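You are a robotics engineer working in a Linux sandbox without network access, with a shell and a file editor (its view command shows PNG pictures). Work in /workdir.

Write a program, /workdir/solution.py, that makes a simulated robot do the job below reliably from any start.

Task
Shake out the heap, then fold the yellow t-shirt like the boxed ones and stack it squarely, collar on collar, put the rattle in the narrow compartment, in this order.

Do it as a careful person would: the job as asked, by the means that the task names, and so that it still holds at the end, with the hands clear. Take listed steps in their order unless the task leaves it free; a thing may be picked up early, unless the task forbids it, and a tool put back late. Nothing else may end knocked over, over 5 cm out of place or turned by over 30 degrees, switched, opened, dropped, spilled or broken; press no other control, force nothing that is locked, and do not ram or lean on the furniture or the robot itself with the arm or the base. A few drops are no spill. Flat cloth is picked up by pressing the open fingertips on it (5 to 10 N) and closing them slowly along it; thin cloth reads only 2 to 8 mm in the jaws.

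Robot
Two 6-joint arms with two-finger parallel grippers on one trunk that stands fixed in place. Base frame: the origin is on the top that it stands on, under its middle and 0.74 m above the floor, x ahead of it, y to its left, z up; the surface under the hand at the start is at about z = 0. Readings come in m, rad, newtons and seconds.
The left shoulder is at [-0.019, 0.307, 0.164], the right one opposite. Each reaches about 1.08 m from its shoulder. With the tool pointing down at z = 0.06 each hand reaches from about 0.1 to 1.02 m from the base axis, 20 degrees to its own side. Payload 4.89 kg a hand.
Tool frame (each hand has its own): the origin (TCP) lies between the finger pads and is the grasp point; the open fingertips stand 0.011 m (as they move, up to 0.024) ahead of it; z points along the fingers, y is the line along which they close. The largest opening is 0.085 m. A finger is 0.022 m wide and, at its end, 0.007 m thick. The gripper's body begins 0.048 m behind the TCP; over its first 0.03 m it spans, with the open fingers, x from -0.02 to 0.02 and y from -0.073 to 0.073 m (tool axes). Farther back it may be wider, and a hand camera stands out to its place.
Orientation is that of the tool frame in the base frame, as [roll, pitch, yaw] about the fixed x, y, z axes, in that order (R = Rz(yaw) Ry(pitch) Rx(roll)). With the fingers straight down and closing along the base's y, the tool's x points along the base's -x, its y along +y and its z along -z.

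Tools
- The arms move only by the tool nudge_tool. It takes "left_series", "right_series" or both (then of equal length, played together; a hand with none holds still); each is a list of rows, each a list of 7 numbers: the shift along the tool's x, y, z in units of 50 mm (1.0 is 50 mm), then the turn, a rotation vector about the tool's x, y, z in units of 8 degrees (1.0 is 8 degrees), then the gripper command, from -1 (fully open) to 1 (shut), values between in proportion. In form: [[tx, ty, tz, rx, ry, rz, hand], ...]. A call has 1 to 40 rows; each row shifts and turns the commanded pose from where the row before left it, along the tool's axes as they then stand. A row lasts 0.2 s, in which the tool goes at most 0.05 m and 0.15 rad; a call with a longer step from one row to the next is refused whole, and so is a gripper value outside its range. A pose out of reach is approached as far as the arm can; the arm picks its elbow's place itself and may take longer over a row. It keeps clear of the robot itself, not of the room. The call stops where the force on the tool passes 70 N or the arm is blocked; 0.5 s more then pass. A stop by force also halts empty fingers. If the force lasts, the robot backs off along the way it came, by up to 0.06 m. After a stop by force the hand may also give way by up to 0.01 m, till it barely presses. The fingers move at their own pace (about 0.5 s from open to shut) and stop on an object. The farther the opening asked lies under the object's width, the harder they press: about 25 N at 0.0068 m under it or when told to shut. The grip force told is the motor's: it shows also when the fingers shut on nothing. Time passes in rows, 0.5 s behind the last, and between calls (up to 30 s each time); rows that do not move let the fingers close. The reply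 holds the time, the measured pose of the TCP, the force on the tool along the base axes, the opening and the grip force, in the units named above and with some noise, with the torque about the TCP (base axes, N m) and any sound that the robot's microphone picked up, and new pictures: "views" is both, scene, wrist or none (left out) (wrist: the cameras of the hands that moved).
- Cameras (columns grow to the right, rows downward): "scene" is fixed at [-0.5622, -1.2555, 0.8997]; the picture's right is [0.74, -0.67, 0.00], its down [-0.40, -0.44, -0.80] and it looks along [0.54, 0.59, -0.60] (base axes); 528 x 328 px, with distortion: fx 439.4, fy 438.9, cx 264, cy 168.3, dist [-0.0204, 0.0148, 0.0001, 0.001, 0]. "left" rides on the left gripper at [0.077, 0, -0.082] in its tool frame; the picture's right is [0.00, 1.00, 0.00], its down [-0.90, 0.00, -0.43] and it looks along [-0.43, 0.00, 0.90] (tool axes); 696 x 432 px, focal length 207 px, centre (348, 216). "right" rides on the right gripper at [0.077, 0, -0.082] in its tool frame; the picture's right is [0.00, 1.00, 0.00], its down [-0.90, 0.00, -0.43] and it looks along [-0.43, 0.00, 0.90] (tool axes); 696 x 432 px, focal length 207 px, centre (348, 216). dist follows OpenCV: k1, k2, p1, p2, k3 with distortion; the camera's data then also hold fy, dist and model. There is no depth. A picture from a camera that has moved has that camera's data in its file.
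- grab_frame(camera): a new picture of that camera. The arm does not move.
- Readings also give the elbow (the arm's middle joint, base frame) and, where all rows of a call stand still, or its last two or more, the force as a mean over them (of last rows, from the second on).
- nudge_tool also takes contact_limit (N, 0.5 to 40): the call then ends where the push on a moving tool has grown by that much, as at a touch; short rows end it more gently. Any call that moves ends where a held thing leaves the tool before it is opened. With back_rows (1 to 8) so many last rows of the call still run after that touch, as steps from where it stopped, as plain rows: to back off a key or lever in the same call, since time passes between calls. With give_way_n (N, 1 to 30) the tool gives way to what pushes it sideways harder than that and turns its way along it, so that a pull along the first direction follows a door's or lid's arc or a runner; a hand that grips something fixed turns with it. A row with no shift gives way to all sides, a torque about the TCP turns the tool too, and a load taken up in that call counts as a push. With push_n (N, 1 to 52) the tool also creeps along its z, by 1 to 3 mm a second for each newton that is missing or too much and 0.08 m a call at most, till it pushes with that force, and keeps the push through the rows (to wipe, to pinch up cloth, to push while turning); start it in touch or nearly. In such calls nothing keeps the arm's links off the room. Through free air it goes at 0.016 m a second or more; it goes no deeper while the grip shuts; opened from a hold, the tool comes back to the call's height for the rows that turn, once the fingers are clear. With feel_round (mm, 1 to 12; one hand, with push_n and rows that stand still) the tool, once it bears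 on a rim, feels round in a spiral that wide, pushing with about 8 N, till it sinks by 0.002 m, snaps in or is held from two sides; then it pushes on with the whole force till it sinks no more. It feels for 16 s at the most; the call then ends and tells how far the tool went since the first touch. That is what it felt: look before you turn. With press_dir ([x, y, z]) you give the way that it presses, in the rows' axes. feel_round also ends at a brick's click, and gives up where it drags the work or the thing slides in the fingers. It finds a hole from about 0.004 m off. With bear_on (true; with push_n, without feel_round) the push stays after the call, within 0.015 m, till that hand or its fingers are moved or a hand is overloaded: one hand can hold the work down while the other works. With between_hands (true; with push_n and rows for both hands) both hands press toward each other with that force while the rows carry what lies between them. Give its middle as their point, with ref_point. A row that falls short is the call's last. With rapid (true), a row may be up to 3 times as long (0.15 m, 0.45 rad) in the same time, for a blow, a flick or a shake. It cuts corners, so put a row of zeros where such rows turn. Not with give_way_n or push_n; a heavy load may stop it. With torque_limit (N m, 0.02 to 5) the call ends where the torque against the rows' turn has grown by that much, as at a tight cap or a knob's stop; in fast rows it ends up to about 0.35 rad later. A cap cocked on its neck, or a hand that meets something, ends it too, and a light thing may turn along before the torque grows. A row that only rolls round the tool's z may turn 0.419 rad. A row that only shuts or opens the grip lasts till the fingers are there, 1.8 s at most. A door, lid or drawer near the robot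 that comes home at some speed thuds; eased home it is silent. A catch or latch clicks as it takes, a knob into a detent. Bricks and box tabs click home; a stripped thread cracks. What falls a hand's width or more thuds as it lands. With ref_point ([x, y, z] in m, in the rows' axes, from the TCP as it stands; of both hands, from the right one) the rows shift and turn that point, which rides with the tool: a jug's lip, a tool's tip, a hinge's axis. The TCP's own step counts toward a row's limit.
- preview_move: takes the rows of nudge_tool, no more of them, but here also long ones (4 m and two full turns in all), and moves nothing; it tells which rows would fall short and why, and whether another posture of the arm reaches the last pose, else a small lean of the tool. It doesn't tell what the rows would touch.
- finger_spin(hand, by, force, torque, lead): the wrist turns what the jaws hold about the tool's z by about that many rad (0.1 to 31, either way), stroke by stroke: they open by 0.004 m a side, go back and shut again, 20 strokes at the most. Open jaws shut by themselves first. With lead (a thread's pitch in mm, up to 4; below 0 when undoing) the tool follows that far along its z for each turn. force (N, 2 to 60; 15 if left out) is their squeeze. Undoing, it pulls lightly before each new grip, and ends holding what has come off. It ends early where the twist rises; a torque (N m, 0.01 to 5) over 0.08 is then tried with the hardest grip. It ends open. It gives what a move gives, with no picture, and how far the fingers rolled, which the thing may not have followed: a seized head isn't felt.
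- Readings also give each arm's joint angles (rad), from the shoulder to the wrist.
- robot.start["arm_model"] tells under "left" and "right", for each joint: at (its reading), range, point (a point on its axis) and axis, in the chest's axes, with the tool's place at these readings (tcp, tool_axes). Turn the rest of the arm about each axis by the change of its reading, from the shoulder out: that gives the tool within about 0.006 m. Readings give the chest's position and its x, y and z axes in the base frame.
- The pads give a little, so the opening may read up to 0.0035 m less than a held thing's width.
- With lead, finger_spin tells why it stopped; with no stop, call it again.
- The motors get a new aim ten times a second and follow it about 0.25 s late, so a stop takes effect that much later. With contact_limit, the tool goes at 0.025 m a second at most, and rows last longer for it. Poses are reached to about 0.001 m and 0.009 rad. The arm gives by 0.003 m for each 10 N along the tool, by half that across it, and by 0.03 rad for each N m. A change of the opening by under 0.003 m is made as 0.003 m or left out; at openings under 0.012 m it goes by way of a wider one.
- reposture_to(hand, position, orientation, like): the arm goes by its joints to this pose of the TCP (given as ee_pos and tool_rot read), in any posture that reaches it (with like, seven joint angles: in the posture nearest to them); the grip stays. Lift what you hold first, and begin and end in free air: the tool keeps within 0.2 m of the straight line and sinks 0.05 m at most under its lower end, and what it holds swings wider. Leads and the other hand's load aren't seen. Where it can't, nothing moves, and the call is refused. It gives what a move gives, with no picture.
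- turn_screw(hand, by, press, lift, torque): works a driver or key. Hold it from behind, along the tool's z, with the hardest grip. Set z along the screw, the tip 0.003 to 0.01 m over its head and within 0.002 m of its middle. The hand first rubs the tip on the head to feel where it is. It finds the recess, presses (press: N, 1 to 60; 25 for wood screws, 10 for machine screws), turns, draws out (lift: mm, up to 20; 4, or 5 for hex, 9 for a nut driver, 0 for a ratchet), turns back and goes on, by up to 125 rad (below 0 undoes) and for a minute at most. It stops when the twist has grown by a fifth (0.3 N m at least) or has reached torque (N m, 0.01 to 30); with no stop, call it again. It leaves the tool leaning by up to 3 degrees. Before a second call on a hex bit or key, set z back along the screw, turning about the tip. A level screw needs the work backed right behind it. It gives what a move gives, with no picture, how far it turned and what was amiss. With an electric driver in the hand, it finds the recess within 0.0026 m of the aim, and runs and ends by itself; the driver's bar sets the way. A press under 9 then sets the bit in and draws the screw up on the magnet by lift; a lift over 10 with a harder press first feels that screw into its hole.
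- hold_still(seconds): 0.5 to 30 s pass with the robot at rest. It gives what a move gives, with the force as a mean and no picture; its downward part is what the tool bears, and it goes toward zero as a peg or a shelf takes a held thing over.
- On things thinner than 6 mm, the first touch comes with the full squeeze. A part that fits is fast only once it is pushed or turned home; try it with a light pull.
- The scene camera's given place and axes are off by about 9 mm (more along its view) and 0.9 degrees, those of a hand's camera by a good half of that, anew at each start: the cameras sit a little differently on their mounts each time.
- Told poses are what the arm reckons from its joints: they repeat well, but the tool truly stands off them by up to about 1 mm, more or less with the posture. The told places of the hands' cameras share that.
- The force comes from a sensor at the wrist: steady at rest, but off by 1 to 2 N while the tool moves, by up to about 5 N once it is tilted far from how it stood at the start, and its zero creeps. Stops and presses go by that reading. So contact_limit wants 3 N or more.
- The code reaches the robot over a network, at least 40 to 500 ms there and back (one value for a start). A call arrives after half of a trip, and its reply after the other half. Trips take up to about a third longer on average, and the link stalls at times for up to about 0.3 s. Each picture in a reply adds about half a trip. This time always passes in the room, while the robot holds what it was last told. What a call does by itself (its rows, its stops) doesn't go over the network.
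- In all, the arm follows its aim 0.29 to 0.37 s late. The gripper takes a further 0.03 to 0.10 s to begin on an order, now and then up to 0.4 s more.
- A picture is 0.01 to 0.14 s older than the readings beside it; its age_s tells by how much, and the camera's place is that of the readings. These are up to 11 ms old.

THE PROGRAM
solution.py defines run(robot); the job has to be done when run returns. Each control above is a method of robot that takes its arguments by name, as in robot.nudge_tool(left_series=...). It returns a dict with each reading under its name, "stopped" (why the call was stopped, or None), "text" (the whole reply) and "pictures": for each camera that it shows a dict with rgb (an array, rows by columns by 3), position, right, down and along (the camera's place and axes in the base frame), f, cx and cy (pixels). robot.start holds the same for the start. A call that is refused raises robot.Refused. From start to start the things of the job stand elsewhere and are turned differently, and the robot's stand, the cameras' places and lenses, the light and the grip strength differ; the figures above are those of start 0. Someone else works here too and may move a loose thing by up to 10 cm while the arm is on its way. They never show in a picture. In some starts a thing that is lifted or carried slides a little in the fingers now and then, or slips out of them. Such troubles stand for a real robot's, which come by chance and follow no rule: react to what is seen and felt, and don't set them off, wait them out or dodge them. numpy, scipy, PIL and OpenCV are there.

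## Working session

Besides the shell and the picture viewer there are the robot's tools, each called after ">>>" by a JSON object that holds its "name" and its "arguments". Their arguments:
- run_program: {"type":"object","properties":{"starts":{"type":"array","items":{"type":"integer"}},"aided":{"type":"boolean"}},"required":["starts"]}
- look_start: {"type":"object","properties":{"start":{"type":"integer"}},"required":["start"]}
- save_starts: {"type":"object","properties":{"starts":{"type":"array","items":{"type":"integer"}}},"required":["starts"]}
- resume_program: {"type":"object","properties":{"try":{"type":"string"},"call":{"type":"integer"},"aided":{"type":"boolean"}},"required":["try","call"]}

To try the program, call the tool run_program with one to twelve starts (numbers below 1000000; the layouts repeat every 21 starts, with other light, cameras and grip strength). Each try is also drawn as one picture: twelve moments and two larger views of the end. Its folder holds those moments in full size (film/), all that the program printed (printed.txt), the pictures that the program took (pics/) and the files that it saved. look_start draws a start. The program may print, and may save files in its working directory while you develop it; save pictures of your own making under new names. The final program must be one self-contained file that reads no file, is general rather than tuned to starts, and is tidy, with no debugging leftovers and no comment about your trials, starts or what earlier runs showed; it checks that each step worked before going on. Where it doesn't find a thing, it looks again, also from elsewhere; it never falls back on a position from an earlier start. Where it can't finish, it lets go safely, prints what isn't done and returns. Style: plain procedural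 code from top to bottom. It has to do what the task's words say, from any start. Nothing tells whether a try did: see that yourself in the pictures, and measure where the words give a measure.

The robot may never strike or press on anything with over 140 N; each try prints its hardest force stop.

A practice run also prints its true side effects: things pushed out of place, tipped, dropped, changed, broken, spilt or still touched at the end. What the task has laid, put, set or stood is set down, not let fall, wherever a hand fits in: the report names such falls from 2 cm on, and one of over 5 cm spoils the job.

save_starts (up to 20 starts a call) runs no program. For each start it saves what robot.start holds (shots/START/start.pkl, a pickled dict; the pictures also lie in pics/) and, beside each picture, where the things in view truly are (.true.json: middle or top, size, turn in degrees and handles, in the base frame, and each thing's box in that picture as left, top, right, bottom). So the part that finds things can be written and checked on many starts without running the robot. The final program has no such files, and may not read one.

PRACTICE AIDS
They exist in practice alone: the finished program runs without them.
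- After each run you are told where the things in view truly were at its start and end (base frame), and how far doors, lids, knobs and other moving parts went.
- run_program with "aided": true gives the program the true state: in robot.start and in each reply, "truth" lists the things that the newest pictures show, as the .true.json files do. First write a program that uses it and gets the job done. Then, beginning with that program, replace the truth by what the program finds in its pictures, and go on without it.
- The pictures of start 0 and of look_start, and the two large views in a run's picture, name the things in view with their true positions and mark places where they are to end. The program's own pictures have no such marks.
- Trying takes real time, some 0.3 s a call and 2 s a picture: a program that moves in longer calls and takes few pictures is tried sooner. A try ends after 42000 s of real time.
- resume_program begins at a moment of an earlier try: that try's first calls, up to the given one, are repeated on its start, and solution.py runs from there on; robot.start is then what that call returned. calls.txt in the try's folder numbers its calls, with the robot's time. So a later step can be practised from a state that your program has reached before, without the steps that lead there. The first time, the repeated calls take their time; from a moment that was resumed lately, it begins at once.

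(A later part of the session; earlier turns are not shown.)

View /workdir/v/a.png

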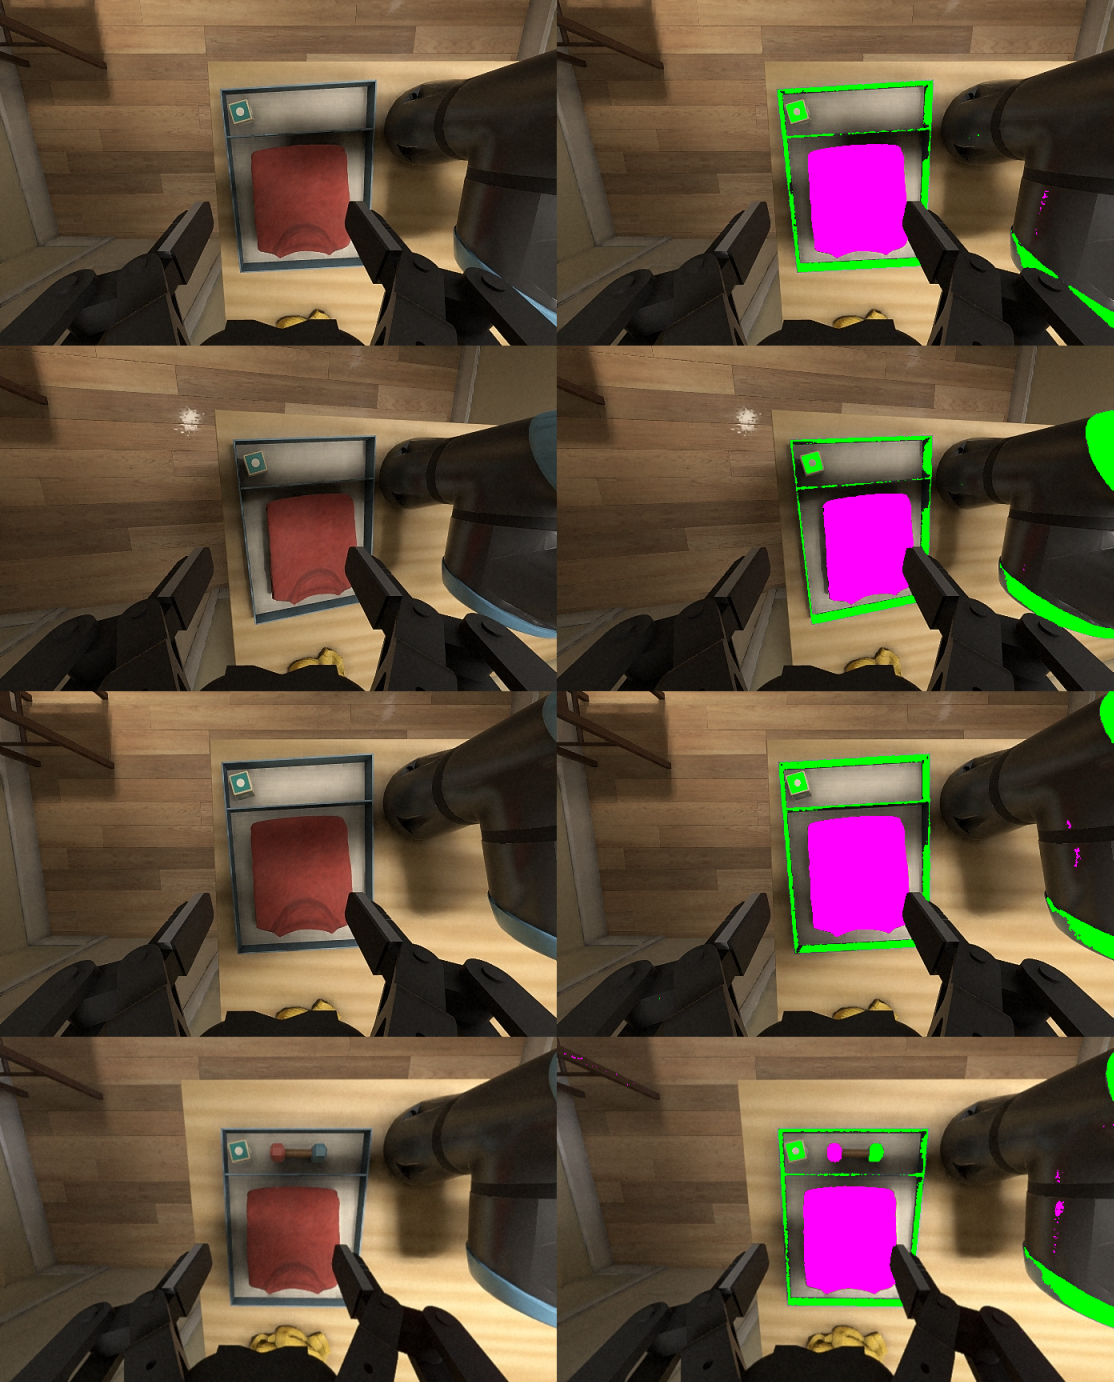

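```bash
cd /workdir; grep -v "^ \[\|^left \[\[\|^right \[\[" runs/017_start112/log.txt | cut -c1-900; sed -n 1,14p runs/017_start112/log.txt | cut -c1-100
```

```text
  1 move 11 rows t=3.1 dt=3.1 real 12 l [0.419 0.36  0.225] w=0.0850 F=[0.1, -0.3, 0.4] r [ 0.131 -0.782  0.243] w=0.0850 F=[0.6, 0.0, 0.2] 
PREVIEW 18 rows, room 0.035 real 1.8 {'stopped': None, 'text': 'every row is in reach', 'every row is in reach': '', 'truth': [{'name': 'yellow t-shirt', 'centre': [0.504, -0.648, 0.028], 'corners': [[0.401, -0.585, 0.013], [0.506, -0.76, 0.011], [0.627, -0.677, 0.007], [0.492, -0.549, 0.038]], 'top_z': 0.073, 'own_corners': [[0.439, -0.64, 0.002], [0.481, -0.722, 0.002], [0.515, -0.743, 0.001], [0.447, -0.573, 0.001]], 'lies_open': 0.2, 'neck': [0.605, -0.652, 0.002]}, {'name': 'rattle', 'centre': [0.013, 0.085, 0.016], 'size': [0.102, 0.031, 0.031], 'yaw': 178.0, 'tilt': 0, 'foot_top_z': [0.0, 0.031]}, {'name': 'narrow compartment', 'top': [-0.011, -0.714, 0.004], 'size': [0.26, 0.076], 'yaw': -77.0}, {'name': 'folded red t-shirt', 'centre': [0.158, -0.677, 0.035], 'size': [0.189, 0.229, 0.021], 'yaw': -76.0, 'tilt': 0, 'foot_top_z': [0.025, 0.046]}, {'name': 'toy cube', 'centre': [0.0
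PREVIEW 9 rows, room 0.035 real 1.1 {'stopped': None, 'text': 'every row is in reach', 'every row is in reach': '', 'truth': [{'name': 'yellow t-shirt', 'centre': [0.504, -0.648, 0.028], 'corners': [[0.401, -0.585, 0.013], [0.506, -0.76, 0.011], [0.627, -0.677, 0.007], [0.492, -0.549, 0.038]], 'top_z': 0.073, 'own_corners': [[0.439, -0.64, 0.002], [0.481, -0.722, 0.002], [0.515, -0.743, 0.001], [0.447, -0.573, 0.001]], 'lies_open': 0.2, 'neck': [0.605, -0.652, 0.002]}, {'name': 'rattle', 'centre': [0.013, 0.085, 0.016], 'size': [0.102, 0.031, 0.031], 'yaw': 178.0, 'tilt': 0, 'foot_top_z': [0.0, 0.031]}, {'name': 'narrow compartment', 'top': [-0.011, -0.714, 0.004], 'size': [0.26, 0.076], 'yaw': -77.0}, {'name': 'folded red t-shirt', 'centre': [0.158, -0.677, 0.035], 'size': [0.189, 0.229, 0.021], 'yaw': -76.0, 'tilt': 0, 'foot_top_z': [0.025, 0.046]}, {'name': 'toy cube', 'centre': [0.01
  2 move 12 rows t=7.3 dt=4.2 real 10 l [0.421 0.36  0.224] w=0.0850 F=[0.2, -0.1, 0.3] r [ 0.429 -0.439  0.242] w=0.0850 F=[0.1, -0.3, -0.3] 
  3 move 11 rows t=10.6 dt=3.3 real 11 l [0.419 0.359 0.224] w=0.0850 F=[0.1, -0.2, 0.6] r [ 0.248 -0.061  0.243] w=0.0850 F=[1.2, -0.3, 0.1] 
right 0.012 [  0.014   0.083   0.007  -2.852 -15.384 -13.41      nan   0.02 ]
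PREVIEW 28 rows, room 0.004 real 15.1 {'stopped': None, 'text': "right hand would fall short: row 14, 15 (row 14: the arm would meet the robot's body; short by 0.008 m and 0.0 rad; another posture of the arm reaches the last pose)", 'right hand would fall short': "row 14, 15 (row 14: the arm would meet the robot's body; short by 0.008 m and 0.0 rad; another posture of the arm reaches the last pose)", 'truth': [{'name': 'yellow t-shirt', 'centre': [0.504, -0.648, 0.028], 'corners': [[0.401, -0.585, 0.013], [0.506, -0.76, 0.011], [0.627, -0.677, 0.007], [0.492, -0.549, 0.038]], 'top_z': 0.073, 'own_corners': [[0.439, -0.64, 0.002], [0.481, -0.722, 0.002], [0.515, -0.743, 0.001], [0.447, -0.573, 0.001]], 'lies_open': 0.2, 'neck': [0.605, -0.652, 0.002]}, {'name': 'rattle', 'centre': [0.013, 0.085, 0.016], 'size': [0.102, 0.031, 0.031], 'yaw': 178.0, 'tilt': 0, 'foot_top_z': [0.0, 0.031]}, {
right 0.012 [  0.014   0.083   0.007 177.148 -15.384 -13.41      nan   0.02 ]
PREVIEW 72 rows, room 0.003 real 4.1 {'stopped': None, 'text': "right hand would fall short: row 24 (row 24: the arm would meet the robot's body; short by 0.023 m and 0.0 rad; another posture of the arm reaches the last pose)", 'right hand would fall short': "row 24 (row 24: the arm would meet the robot's body; short by 0.023 m and 0.0 rad; another posture of the arm reaches the last pose)", 'truth': [{'name': 'yellow t-shirt', 'centre': [0.504, -0.648, 0.028], 'corners': [[0.401, -0.585, 0.013], [0.506, -0.76, 0.011], [0.627, -0.677, 0.007], [0.492, -0.549, 0.038]], 'top_z': 0.073, 'own_corners': [[0.439, -0.64, 0.002], [0.481, -0.722, 0.002], [0.515, -0.743, 0.001], [0.447, -0.573, 0.001]], 'lies_open': 0.2, 'neck': [0.605, -0.652, 0.002]}, {'name': 'rattle', 'centre': [0.013, 0.085, 0.016], 'size': [0.102, 0.031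, 0.031], 'yaw': 178.0, 'tilt': 0, 'foot_top_z': [0.0, 0.031]}, {'name': '
right 0.012 [  0.012   0.083   0.008  -4.507 -28.482 -12.364     nan   0.02 ]
PREVIEW 27 rows, room 0.004 real 5.3 {'stopped': None, 'text': "right hand would fall short: row 13, 14 (row 13: the arm would meet the robot's body; short by 0.008 m and 0.0 rad; another posture of the arm reaches the last pose)", 'right hand would fall short': "row 13, 14 (row 13: the arm would meet the robot's body; short by 0.008 m and 0.0 rad; another posture of the arm reaches the last pose)", 'truth': [{'name': 'yellow t-shirt', 'centre': [0.504, -0.648, 0.028], 'corners': [[0.401, -0.585, 0.013], [0.506, -0.76, 0.011], [0.627, -0.677, 0.007], [0.492, -0.549, 0.038]], 'top_z': 0.073, 'own_corners': [[0.439, -0.64, 0.002], [0.481, -0.722, 0.002], [0.515, -0.743, 0.001], [0.447, -0.573, 0.001]], 'lies_open': 0.2, 'neck': [0.605, -0.652, 0.002]}, {'name': 'rattle', 'centre': [0.013, 0.085, 0.016], 'size': [0.102, 0.031, 0.031], 'yaw': 178.0, 'tilt': 0, 'foot_top_z': [0.0, 0.031]}, {'
right 0.012 [  0.012   0.083   0.008 175.493 -28.482 -12.364     nan   0.02 ]
PREVIEW 56 rows, room 0.004 real 3.8 {'stopped': None, 'text': "right hand would fall short: row 15, 16 (row 15: the arm would meet the robot's body; short by 0.008 m and 0.0 rad; another posture of the arm reaches the last pose)", 'right hand would fall short': "row 15, 16 (row 15: the arm would meet the robot's body; short by 0.008 m and 0.0 rad; another posture of the arm reaches the last pose)", 'truth': [{'name': 'yellow t-shirt', 'centre': [0.504, -0.648, 0.028], 'corners': [[0.401, -0.585, 0.013], [0.506, -0.76, 0.011], [0.627, -0.677, 0.007], [0.492, -0.549, 0.038]], 'top_z': 0.073, 'own_corners': [[0.439, -0.64, 0.002], [0.481, -0.722, 0.002], [0.515,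 -0.743, 0.001], [0.447, -0.573, 0.001]], 'lies_open': 0.2, 'neck': [0.605, -0.652, 0.002]}, {'name': 'rattle', 'centre': [0.013, 0.085, 0.016], 'size': [0.102, 0.031, 0.031], 'yaw': 178.0, 'tilt': 0, 'foot_top_z': [0.0, 0.031]}, {'
right 0.031 [  0.055   0.082   0.007 179.     -0.244 -13.998     nan   0.02 ]
PREVIEW 53 rows, room 0.004 real 12.8 {'stopped': None, 'text': 'every row is in reach', 'every row is in reach': '', 'truth': [{'name': 'yellow t-shirt', 'centre': [0.504, -0.648, 0.028], 'corners': [[0.401, -0.585, 0.013], [0.506, -0.76, 0.011], [0.627, -0.677, 0.007], [0.492, -0.549, 0.038]], 'top_z': 0.073, 'own_corners': [[0.439, -0.64, 0.002], [0.481, -0.722, 0.002], [0.515, -0.743, 0.001], [0.447, -0.573, 0.001]], 'lies_open': 0.2, 'neck': [0.605, -0.652, 0.002]}, {'name': 'rattle', 'centre': [0.013, 0.085, 0.016], 'size': [0.102, 0.031, 0.031], 'yaw': 178.0, 'tilt': 0, 'foot_top_z': [0.0, 0.031]}, {'name': 'narrow compartment', 'top': [-0.011, -0.714, 0.004], 'size': [0.26, 0.076], 'yaw': -77.0}]}
left 0.031 [  0.049   0.084   0.009  -1.    -41.994   0.733     nan   0.02 ]
PREVIEW 30 rows, room 0.012 real 16.7 {'stopped': None, 'text': 'every row is in reach', 'every row is in reach': '', 'truth': [{'name': 'yellow t-shirt', 'centre': [0.504, -0.648, 0.028], 'corners': [[0.401, -0.585, 0.013], [0.506, -0.76, 0.011], [0.627, -0.677, 0.007], [0.492, -0.549, 0.038]], 'top_z': 0.073, 'own_corners': [[0.439, -0.64, 0.002], [0.481, -0.722, 0.002], [0.515, -0.743, 0.001], [0.447, -0.573, 0.001]], 'lies_open': 0.2, 'neck': [0.605, -0.652, 0.002]}, {'name': 'rattle', 'centre': [0.013, 0.085, 0.016], 'size': [0.102, 0.031, 0.031], 'yaw': 178.0, 'tilt': 0, 'foot_top_z': [0.0, 0.031]}, {'name': 'narrow compartment', 'top': [-0.011, -0.714, 0.004], 'size': [0.26, 0.076],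 'yaw': -77.0}]}
right 0.031 [  0.049   0.084   0.009  -1.    -41.994   0.733     nan   0.02 ]
PREVIEW 25 rows, room 0.012 real 2.3 {'stopped': None, 'text': 'every row is in reach', 'every row is in reach': '', 'truth': [{'name': 'yellow t-shirt', 'centre': [0.504, -0.648, 0.028], 'corners': [[0.401, -0.585, 0.013], [0.506, -0.76, 0.011], [0.627, -0.677, 0.007], [0.492, -0.549, 0.038]], 'top_z': 0.073, 'own_corners': [[0.439, -0.64, 0.002], [0.481, -0.722, 0.002], [0.515, -0.743, 0.001], [0.447, -0.573, 0.001]], 'lies_open': 0.2, 'neck': [0.605, -0.652, 0.002]}, {'name': 'rattle', 'centre': [0.013, 0.085, 0.016], 'size': [0.102, 0.031, 0.031], 'yaw': 178.0, 'tilt': 0, 'foot_top_z': [0.0, 0.031]}, {'name': 'narrow compartment', 'top': [-0.011, -0.714, 0.004], 'size': [0.26, 0.076], 'yaw': -77.0}]}
left 0.031 [   0.049    0.084    0.009 -181.     -41.994    0.733      nan    0.02 ]
PREVIEW 55 rows, room 0.012 real 2.6 {'stopped': None, 'text': 'every row is in reach', 'every row is in reach': '', 'truth': [{'name': 'yellow t-shirt', 'centre': [0.504, -0.648, 0.028], 'corners': [[0.401, -0.585, 0.013], [0.506, -0.76, 0.011], [0.627, -0.677, 0.007], [0.492, -0.549, 0.038]], 'top_z': 0.073, 'own_corners': [[0.439, -0.64, 0.002], [0.481, -0.722, 0.002], [0.515, -0.743, 0.001], [0.447, -0.573, 0.001]], 'lies_open': 0.2, 'neck': [0.605, -0.652, 0.002]}, {'name': 'rattle', 'centre': [0.013, 0.085, 0.016], 'size': [0.102, 0.031, 0.031], 'yaw': 178.0, 'tilt': 0, 'foot_top_z': [0.0, 0.031]}, {'name': 'narrow compartment', 'top': [-0.011, -0.714, 0.004], 'size': [0.26, 0.076], 'yaw': -77.0}]}
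right 0.031 [ -0.025   0.084   0.007  -2.852 -15.384 -13.41      nan   0.02 ]
PREVIEW 29 rows, room 0.007 real 4.9 {'stopped': None, 'text': "right hand would fall short: row 14, 15 (row 14: the arm would meet the robot's body; short by 0.01 m and 0.0 rad; another posture of the arm reaches the last pose)", 'right hand would fall short': "row 14, 15 (row 14: the arm would meet the robot's body; short by 0.01 m and 0.0 rad; another posture of the arm reaches the last pose)", 'truth': [{'name': 'yellow t-shirt', 'centre': [0.504, -0.648, 0.028], 'corners': [[0.401, -0.585, 0.013], [0.506, -0.76, 0.011], [0.627, -0.677, 0.007], [0.492, -0.549, 0.038]], 'top_z': 0.073, 'own_corners': [[0.439, -0.64, 0.002], [0.481, -0.722, 0.002], [0.515, -0.743, 0.001], [0.447, -0.573, 0.001]], 'lies_open': 0.2, 'neck': [0.605, -0.652, 0.002]}, {'name': 'rattle', 'centre': [0.013, 0.085, 0.016], 'size': [0.102, 0.031, 0.031], 'yaw': 178.0, 'tilt': 0, 'foot_top_z': [0.0, 0.031]}, {'na
right 0.031 [ -0.025   0.084   0.007 177.148 -15.384 -13.41      nan   0.02 ]
PREVIEW 55 rows, room 0.013 real 3.7 {'stopped': None, 'text': "right hand would fall short: row 15, 16 (row 15: the arm would meet the robot's body; short by 0.011 m and 0.0 rad; another posture of the arm reaches the last pose)", 'right hand would fall short': "row 15, 16 (row 15: the arm would meet the robot's body; short by 0.011 m and 0.0 rad; another posture of the arm reaches the last pose)", 'truth': [{'name': 'yellow t-shirt', 'centre': [0.504, -0.648, 0.028], 'corners': [[0.401, -0.585, 0.013], [0.506, -0.76, 0.011], [0.627, -0.677, 0.007], [0.492, -0.549, 0.038]], 'top_z': 0.073, 'own_corners': [[0.439, -0.64, 0.002], [0.481, -0.722, 0.002], [0.515, -0.743, 0.001], [0.447, -0.573, 0.001]], 'lies_open': 0.2, 'neck': [0.605,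 -0.652, 0.002]}, {'name': 'rattle', 'centre': [0.013, 0.085, 0.016], 'size': [0.102, 0.031, 0.031], 'yaw': 178.0, 'tilt': 0, 'foot_top_z': [0.0, 0.031]}, {'
right 0.031 [ -0.027   0.084   0.008  24.    -25.579 -11.389     nan   0.02 ]
PREVIEW 29 rows, room 0.004 real 7.0 {'stopped': None, 'text': "right hand would fall short: row 13, 14, 15 (row 13: the arm would meet the robot's body; short by 0.006 m and 0.0 rad; another posture of the arm reaches the last pose)", 'right hand would fall short': "row 13, 14, 15 (row 13: the arm would meet the robot's body; short by 0.006 m and 0.0 rad; another posture of the arm reaches the last pose)", 'truth': [{'name': 'yellow t-shirt', 'centre': [0.504, -0.648, 0.028], 'corners': [[0.401, -0.585, 0.013], [0.506, -0.76, 0.011], [0.627, -0.677, 0.007], [0.492, -0.549, 0.038]], 'top_z': 0.073, 'own_corners': [[0.439, -0.64, 0.002], [0.481, -0.722, 0.002], [0.515, -0.743, 0.001], [0.447, -0.573, 0.001]], 'lies_open': 0.2, 'neck': [0.605, -0.652, 0.002]}, {'name': 'rattle', 'centre': [0.013, 0.085, 0.016], 'size': [0.102, 0.031, 0.031], 'yaw': 178.0, 'tilt': 0, 'foot_top_z': [0.0, 0.0
right 0.031 [ -0.027   0.084   0.008 204.    -25.579 -11.389     nan   0.02 ]
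PREVIEW 81 rows, room 0.006 real 2.3 {'stopped': None, 'text': "right hand would fall short: row 17 (row 17: the arm would meet the robot's body; short by 0.021 m and 0.0 rad; another posture of the arm reaches the last pose)", 'right hand would fall short': "row 17 (row 17: the arm would meet the robot's body; short by 0.021 m and 0.0 rad; another posture of the arm reaches the last pose)", 'truth': [{'name': 'yellow t-shirt', 'centre': [0.504, -0.648, 0.028], 'corners': [[0.401, -0.585, 0.013], [0.506, -0.76, 0.011], [0.627, -0.677, 0.007], [0.492, -0.549, 0.038]], 'top_z': 0.073, 'own_corners': [[0.439, -0.64, 0.002], [0.481, -0.722, 0.002], [0.515, -0.743, 0.001], [0.447, -0.573, 0.001]], 'lies_open': 0.2, 'neck': [0.605, -0.652, 0.002]}, {'name': 'rattle', 'centre': [0.013, 0.085, 0.016], 'size': [0.102, 0.031, 0.031], 'yaw': 178.0, 'tilt': 0, 'foot_top_z': [0.0, 0.031]}, {'name': '
  1 move 11 rows t=3.1 dt=3.1 real 12 l [0.419 0.36  0.225] w=0.0850 F=[0.1, -0.3, 0.4] r [ 0.131 -0
PREVIEW 18 rows, room 0.035 real 1.8 {'stopped': None, 'text': 'every row is in reach', 'every row i
left [[  0.42   0.36   0.2  -10.     0.     0.  ]
 [  0.42   0.36   0.2  -10.     0.     0.  ]
 [  0.42   0.36   0.2  -10.     0.     0.  ]
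 [  0.42   0.36   0.2  -10.     0.     0.  ]
 [  0.42   0.36   0.2  -10.     0.     0.  ]
 [  0.42   0.36   0.2  -10.     0.     0.  ]]
right [[  0.125  -0.783   0.22    0.    -15.      0.   ]
 [  0.147  -0.647   0.22    0.    -15.938   0.   ]
 [  0.168  -0.512   0.22    0.    -16.875   0.   ]
 [  0.19   -0.376   0.22    0.    -17.812   0.   ]
 [  0.211  -0.241   0.22    0.    -18.75    0.   ]
 [  0.233  -0.105   0.22    0.    -19.688   0.   ]]
```

```bash
cd /workdir; ls -la src dev; wc -l src/*; cat src/a_base.py
```

```text
dev:
total 144
drwxr-xr-x  2 agent agent  4096 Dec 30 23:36 .
drwxr-xr-x 10 agent agent  4096 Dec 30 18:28 ..
-rw-r--r--  1 agent agent 10446 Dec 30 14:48 base.py
-rw-r--r--  1 agent agent  1514 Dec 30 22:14 big.py
-rw-r--r--  1 agent agent 16384 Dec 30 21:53 c_do_008.py
-rw-r--r--  1 agent agent 16809 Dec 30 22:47 c_do_012.py
-rw-r--r--  1 agent agent  3597 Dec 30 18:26 dry.py
-rw-r--r--  1 agent agent   697 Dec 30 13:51 e1.py
-rw-r--r--  1 agent agent   843 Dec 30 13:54 e2.py
-rw-r--r--  1 agent agent  1571 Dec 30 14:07 e3.py
-rw-r--r--  1 agent agent  5381 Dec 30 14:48 e4.py
-rw-r--r--  1 agent agent  1976 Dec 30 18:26 e5.py
-rw-r--r--  1 agent agent   931 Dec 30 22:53 e6.py
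-rw-r--r--  1 agent agent   315 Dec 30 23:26 e7.py
-rw-r--r--  1 agent agent  1596 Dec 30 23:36 e8.py
-rw-r--r--  1 agent agent  1902 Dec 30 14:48 fake.py
-rw-r--r--  1 agent agent   279 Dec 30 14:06 geo.py
-rw-r--r--  1 agent agent  3975 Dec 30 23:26 hooks.py
-rw-r--r--  1 agent agent   866 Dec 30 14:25 kin.py
-rw-r--r--  1 agent agent  3946 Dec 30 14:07 lib0.py
-rw-r--r--  1 agent agent    69 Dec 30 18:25 mk.sh
-rw-r--r--  1 agent agent  1811 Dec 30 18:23 off.py
-rw-r--r--  1 agent agent   847 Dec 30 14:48 ov.py
-rw-r--r--  1 agent agent   708 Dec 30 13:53 sheet.py
-rw-r--r--  1 agent agent  1385 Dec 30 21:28 show.py
-rw-r--r--  1 agent agent   852 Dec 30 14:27 ws.py

src:
total 72
drwxr-xr-x  2 agent agent  4096 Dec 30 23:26 .
drwxr-xr-x 10 agent agent  4096 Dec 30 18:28 ..
-rw-r--r--  1 agent agent 13040 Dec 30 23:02 a_base.py
-rw-r--r--  1 agent agent 19692 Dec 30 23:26 b_see.py
-rw-r--r--  1 agent agent 18867 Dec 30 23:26 c_do.py
-rw-r--r--  1 agent agent  6583 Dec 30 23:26 d_rattle.py
  296 src/a_base.py
  359 src/b_see.py
  375 src/c_do.py
  128 src/d_rattle.py
 1158 total
"""Shake out the yellow t-shirt, fold it like the boxed ones, stack it on them, then put the rattle away.

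A hand's pose is (x, y, z of the shut fingertips, yaw, lean toward x, lean toward y, opening): metres and degrees.
At yaw 0 the fingers close along y and the camera is on the robot's side.
"""
import re

import cv2
import numpy as np
from scipy.ndimage import gaussian_filter1d
from scipy.optimize import least_squares
from scipy.spatial import cKDTree
from scipy.spatial.transform import Rotation

HANDS = ("left", "right")
SIDE = {"left": 1, "right": -1}
JOINTS = [0, 1, 3, 4, 5, 6]
UPRIGHT = np.diag([-1.0, 1.0, -1.0])
TIP = 0.024                                  # the shut fingertips stand this far ahead of the TCP
WIDE = 0.085                                 # the largest opening
MIDDLE = -0.04                               # y of the stretch of table that both hands reach well
SIDE_WALL, SHELF_DEPTH, SHELF_HEIGHT = 0.58, 0.235, 0.675
PIXEL = 0.0015                               # grain of the views from above
S = {}                                       # the robot, and what is known of it and of the room


class Trouble(Exception):
    """A step did not go as planned."""


# ---------------------------------------------------------------- geometry

def unit(v):
    return np.asarray(v, float) / (np.linalg.norm(v) + 1e-12)


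def heading(v):
    return float(np.degrees(np.arctan2(v[1], v[0])))


def along(degrees):
    return np.array([np.cos(np.radians(degrees)), np.sin(np.radians(degrees))])


def across(v):
    return np.array([-v[1], v[0]])


def wrap(angle, period=360.0):
    return (angle + period / 2) % period - period / 2


def turn(vector):
    return cv2.Rodrigues(np.asarray(vector, float))[0]


def turn_vector(matrix):
    return cv2.Rodrigues(matrix)[0].ravel()


def leaning(lean):
    return turn(np.radians([lean[1], -lean[0], 0]))


def tool_frame(pose):
    """The TCP and the tool's axes at a pose."""
    axes = leaning(pose[4:6]) @ turn([0, 0, np.radians(pose[3])]) @ UPRIGHT
    return pose[:3] - TIP * axes[:, 2], axes


def attitude(axes, near):
    """The yaw, within half a turn of a given one, and the lean that give these axes of the tool."""
    lean = unit(axes[:2, 2]) * np.degrees(np.arccos(np.clip(-axes[2, 2], -1, 1)))
    return near + wrap(heading((leaning(lean).T @ axes @ UPRIGHT)[:, 0]) - near), lean


def at(xy=None, z=None, yaw=None, lean=None, grip=None, pace=0.047):
    """A waypoint: what is left out stays as it is; pace is the longest step of a row on the way to it."""
    point = np.full(8, np.nan)
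    for where, value in ((slice(0, 2), xy), (2, z), (3, yaw), (slice(4, 6), lean), (6, grip), (7, pace)):
        if value is not None:
            point[where] = value
    return point


def chain(*stages):
    """Joins stages, each {hand: waypoints}, into one path; a hand with fewer waypoints waits."""
    path = {hand: [] for hand in HANDS if any(hand in stage for stage in stages)}
    for stage in stages:
        length = max(len(points) for points in stage.values())
        for hand in path:
            points = list(stage.get(hand, []))
            path[hand] += points + [at()] * (length - len(points))
    return path


def row_poses(path, spin=8.0):
    """The pose of each hand after every row of a path."""
    path = chain(path)
    now = {hand: S["pose"][hand] for hand in path}
    rows = {hand: [] for hand in path}
    for points in zip(*path.values()):
        goal, count = {}, 1
        for hand, point in zip(path, points):
            goal[hand] = np.where(np.isnan(point[:7]), now[hand], point[:7])
            change = goal[hand] - now[hand]
            tilt = np.linalg.norm(change[4:6])
            shift = np.linalg.norm(change[:3]) + TIP * np.radians(tilt)
            count = max(count, int(np.ceil(max(shift / point[7], np.hypot(change[3], tilt) / spin) - 1e-6)))
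        for hand in path:
            rows[hand] += [now[hand] + (goal[hand] - now[hand]) * (i + 1) / count for i in range(count)]
        now = goal
    return rows


# ---------------------------------------------------------------- the arms and the room they need

def arm_at(hand, angles):
    """The joints' points and axes, the TCP and the tool's axes at these joint angles."""
    model = S["model"][hand]
    rotation, shift, points, axes = np.eye(3), S["chest"], [], []
    for j in JOINTS:
        points.append(rotation @ model["point"][j] + shift)
        axes.append(unit(rotation @ model["axis"][j]))
        step = turn(axes[-1] * (angles[j] - model["at"][j]))
        rotation, shift = step @ rotation, step @ (shift - points[-1]) + points[-1]
    return np.array(points), np.array(axes), rotation @ model["tcp"] + shift, rotation @ np.array(model["tool_axes"]).T


def angles_for(hand, angles, pose):
    """The joint angles for a pose, found from nearby ones; None if it is out of reach."""
    angles, (goal, goal_axes) = angles.copy(), tool_frame(pose)
    low, high = np.array(S["model"][hand]["range"])[JOINTS].T
    for _ in range(25):
        points, axes, tcp, tool = arm_at(hand, angles)
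        error = np.r_[goal - tcp, turn_vector(goal_axes @ tool.T)]
        if np.abs(error).max() < 1e-3:
            return angles if np.all((angles[JOINTS] > low + 0.03) & (angles[JOINTS] < high - 0.03)) else None
        jacobian = np.vstack([np.cross(axes, tcp - points).T, axes.T])
        step = jacobian.T @ np.linalg.solve(jacobian @ jacobian.T + 1e-5 * np.eye(6), error)
        angles[JOINTS] += step * min(1, 0.4 / np.abs(step).max())
    return None


def arm_balls(hand, angles):
    """The arm's links as balls (x, y, z, radius): six for the foot and upper arm, and last, six for the hand."""
    joint, _, tcp, tool = arm_at(hand, angles)
    offset, wrist = unit(joint[4] - joint[3]), unit(joint[5] - joint[4])
    elbow = joint[2] + offset * ((joint[3] - joint[2]) @ offset)
    balls = [(np.r_[joint[0][:2], 0.10], 0.08), (np.r_[joint[0][:2], 0.16], 0.08), (joint[1], 0.085)]
    balls += [(joint[1] + (joint[2] - joint[1]) * part, 0.06) for part in (0.25, 0.5, 0.75)]
    balls += [(joint[2], 0.08), (elbow, 0.065), (joint[3] - offset * 0.015, 0.055),
              ((joint[3] + joint[4]) / 2, 0.045), (joint[4] - wrist * 0.015, 0.055)]
    balls += [(elbow + (joint[3] - elbow) * part, 0.048) for part in (0.2, 0.4, 0.6, 0.8)]
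    balls += [(tcp + tool @ place, radius) for place, radius in (
        ((0, 0, -0.255), 0.055), ((0, 0, -0.19), 0.045), ((0, 0, -0.13), 0.045),
        ((0.085, 0, -0.10), 0.028), ((0, 0.04, -0.07), 0.031), ((0, -0.04, -0.07), 0.031))]
    return np.array([(*centre, radius) for centre, radius in balls])


def gap_between(these, those):
    return float((np.linalg.norm(these[:, None, :3] - those[:, :3], axis=2) - these[:, None, 3] - those[:, 3]).min())


def room_gap(balls):
    """How far the balls keep from the walls, the shelf, the table and the robot's post."""
    x, y, z, radius = balls.T
    shelf = np.hypot(np.maximum(S["wall"] - SHELF_DEPTH - x, 0), np.maximum(SHELF_HEIGHT - z, 0))
    post = np.hypot(x + 0.3 * np.maximum(z - 0.1, 0), y) - 0.025
    bracket = np.linalg.norm(np.maximum(np.abs(balls[:, :3] - (0.01, 0, 0.08)) - (0.07, 0.03, 0.015), 0), axis=1)
    return float((np.min([S["wall"] - x, SIDE_WALL - y, shelf, post, bracket, z + 0.015], axis=0) - radius).min())


def clearance(path):
    """The least room that a path leaves around the arms; negative if it can't be followed."""
    rows, angles = row_poses(path), dict(S["angles"])
    balls = {hand: arm_balls(hand, angles[hand]) for hand in HANDS}
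    least = 1.0
    for i in range(len(next(iter(rows.values()))))[::-2][::-1]:
        for hand in rows:
            angles[hand] = angles_for(hand, angles[hand], rows[hand][i])
            if angles[hand] is None:
                return -1.0
            balls[hand] = arm_balls(hand, angles[hand])
            least = min(least, room_gap(balls[hand]), gap_between(balls[hand][:6], balls[hand][-6:]) - 0.01)
        least = min(least, gap_between(balls["left"], balls["right"]) - 0.01)
        if least < 0:
            break
    return least


# ---------------------------------------------------------------- moving

def note(reply):
    for hand in HANDS:
        S["tool"][hand] = (np.array(reply[hand + "_ee_pos"], float),
                           Rotation.from_euler("xyz", reply[hand + "_tool_rot"]).as_matrix())
        S["angles"][hand] = np.array(reply[hand + "_joint angles"], float)
        S["force"][hand] = np.array(reply[hand + "_force"], float)
        S["width"][hand] = reply[hand + "_width"]


def measured_pose(hand):
    (tcp, axes), asked = S["tool"][hand], S["pose"][hand]
    yaw, lean = attitude(axes, asked[3])
    return np.r_[tcp + TIP * axes[:, 2], yaw, lean, asked[6]]


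def begin(robot):
    S.update(robot=robot, model=robot.start["arm_model"], chest=np.array(robot.start["chest position"], float),
             tool={}, angles={}, force={}, width={}, pose={}, marks={hand: [] for hand in HANDS}, wall=0.68)
    note(robot.start)
    for hand in HANDS:
        S["pose"][hand] = np.r_[np.zeros(6), S["width"][hand]]
        S["pose"][hand] = measured_pose(hand)


def series(hand, poses):
    """Rows for nudge_tool. A hand that presses on something stands off the pose it was last told."""
    place, axes = tool_frame(S["pose"][hand]) if np.linalg.norm(S["force"][hand]) > 2.5 else S["tool"][hand]
    rows = []
    for pose in poses:
        next_place, next_axes = tool_frame(pose)
        rows.append(np.r_[axes.T @ (next_place - place) / 0.05, turn_vector(axes.T @ next_axes) / np.radians(8),
                          np.clip(1 - 2 * pose[6] / WIDE, -1, 1)].tolist())
        place, axes = next_place, next_axes
    return rows


def move(path, **options):
    """Follows a path. Tells whether it ended early at a touch that was asked for; any other stop is Trouble."""
    rows = row_poses(path, 22.0 if options.get("rapid") else 7.8)
    while any(rows.values()):
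        part = {hand: poses[:40] for hand, poses in rows.items()}
        try:
            reply = S["robot"].nudge_tool(views="none", **options,
                                          **{hand + "_series": series(hand, part[hand]) for hand in part})
        except S["robot"].Refused as refusal:
            raise Trouble("a move was refused: %s" % refusal)
        note(reply)
        S["pose"].update({hand: poses[-1] for hand, poses in part.items()})
        astray = any(np.linalg.norm(measured_pose(hand)[:3] - S["pose"][hand][:3]) > 0.02 for hand in part)
        if not reply["stopped"] and not astray:
            rows = {hand: poses[40:] for hand, poses in rows.items()}
            continue
        found = re.search(r"row (\d+)(?: \((left|right) hand\))?.*left the tool", reply["stopped"] or "")
        row = min(int(found[1]), len(next(iter(part.values())))) if found else 0
        S["pose"].update({hand: poses[row - 1] for hand, poses in part.items()})
        harmless = found and all(S["pose"][hand][6] > 0.012 for hand in part if found[2] in (hand, None))
        S["pose"].update({hand: measured_pose(hand) for hand in part})
        if harmless:
            rows = row_poses({hand: [np.r_[pose, 0.047] for pose in poses[row:]] for hand, poses in rows.items()}, 7.9)
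        elif "contact_limit" in options and reply["stopped"]:
            return True
        else:
            raise Trouble("a move ended early: %s" % (reply["stopped"] or "it fell short"))
    return False


REST = {"left": at((0.42, 0.36), 0.20, -10, (0, 0), WIDE), "right": at((0.42, -0.44), 0.20, 10, (0, 0), WIDE)}


def routes(goals):
    """Ways through free air to the goals, the shortest first; a hand without a goal goes to rest."""
    goals = {**REST, **goals}
    up = {hand: [at(z=np.clip(S["pose"][hand][2], 0.13, 0.33))] for hand in HANDS}
    over = {hand: [np.r_[goal[:2], np.clip(goal[2], 0.13, 0.33), goal[3:]]] for hand, goal in goals.items()}
    down = {hand: [goal] for hand, goal in goals.items()}
    yield chain(up, over, down)
    for first, second in (HANDS, HANDS[::-1]):
        yield chain(up, {first: over[first]}, {second: over[second]}, down)
    out = {hand: [at((max(S["pose"][hand][0], 0.36), S["pose"][hand][1]))] for hand in HANDS}
    inward = {hand: [at((max(goal[0], 0.36), goal[1]), over[hand][0][2], goal[3])] for hand, goal in goals.items()}
    yield chain(up, out, inward, over, down)
    yield chain(up, out, {hand: [REST[hand]] for hand in HANDS}, inward, over, down)


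def route(goals, then=None):
    """A clear way to the goals that also leaves the path behind it clear, with the room it leaves; or None."""
    best = None
    for way in routes(goals):
        room = clearance(chain(way, then) if then else way)
        if room > 0.002 and (best is None or room > best[1]):
            best = (way, room)
        if room > 0.012:
            break
    return best


def travel(goals):
    found = route(goals)
    if found is None:
        raise Trouble("no clear way for the hands")
    move(found[0])
```

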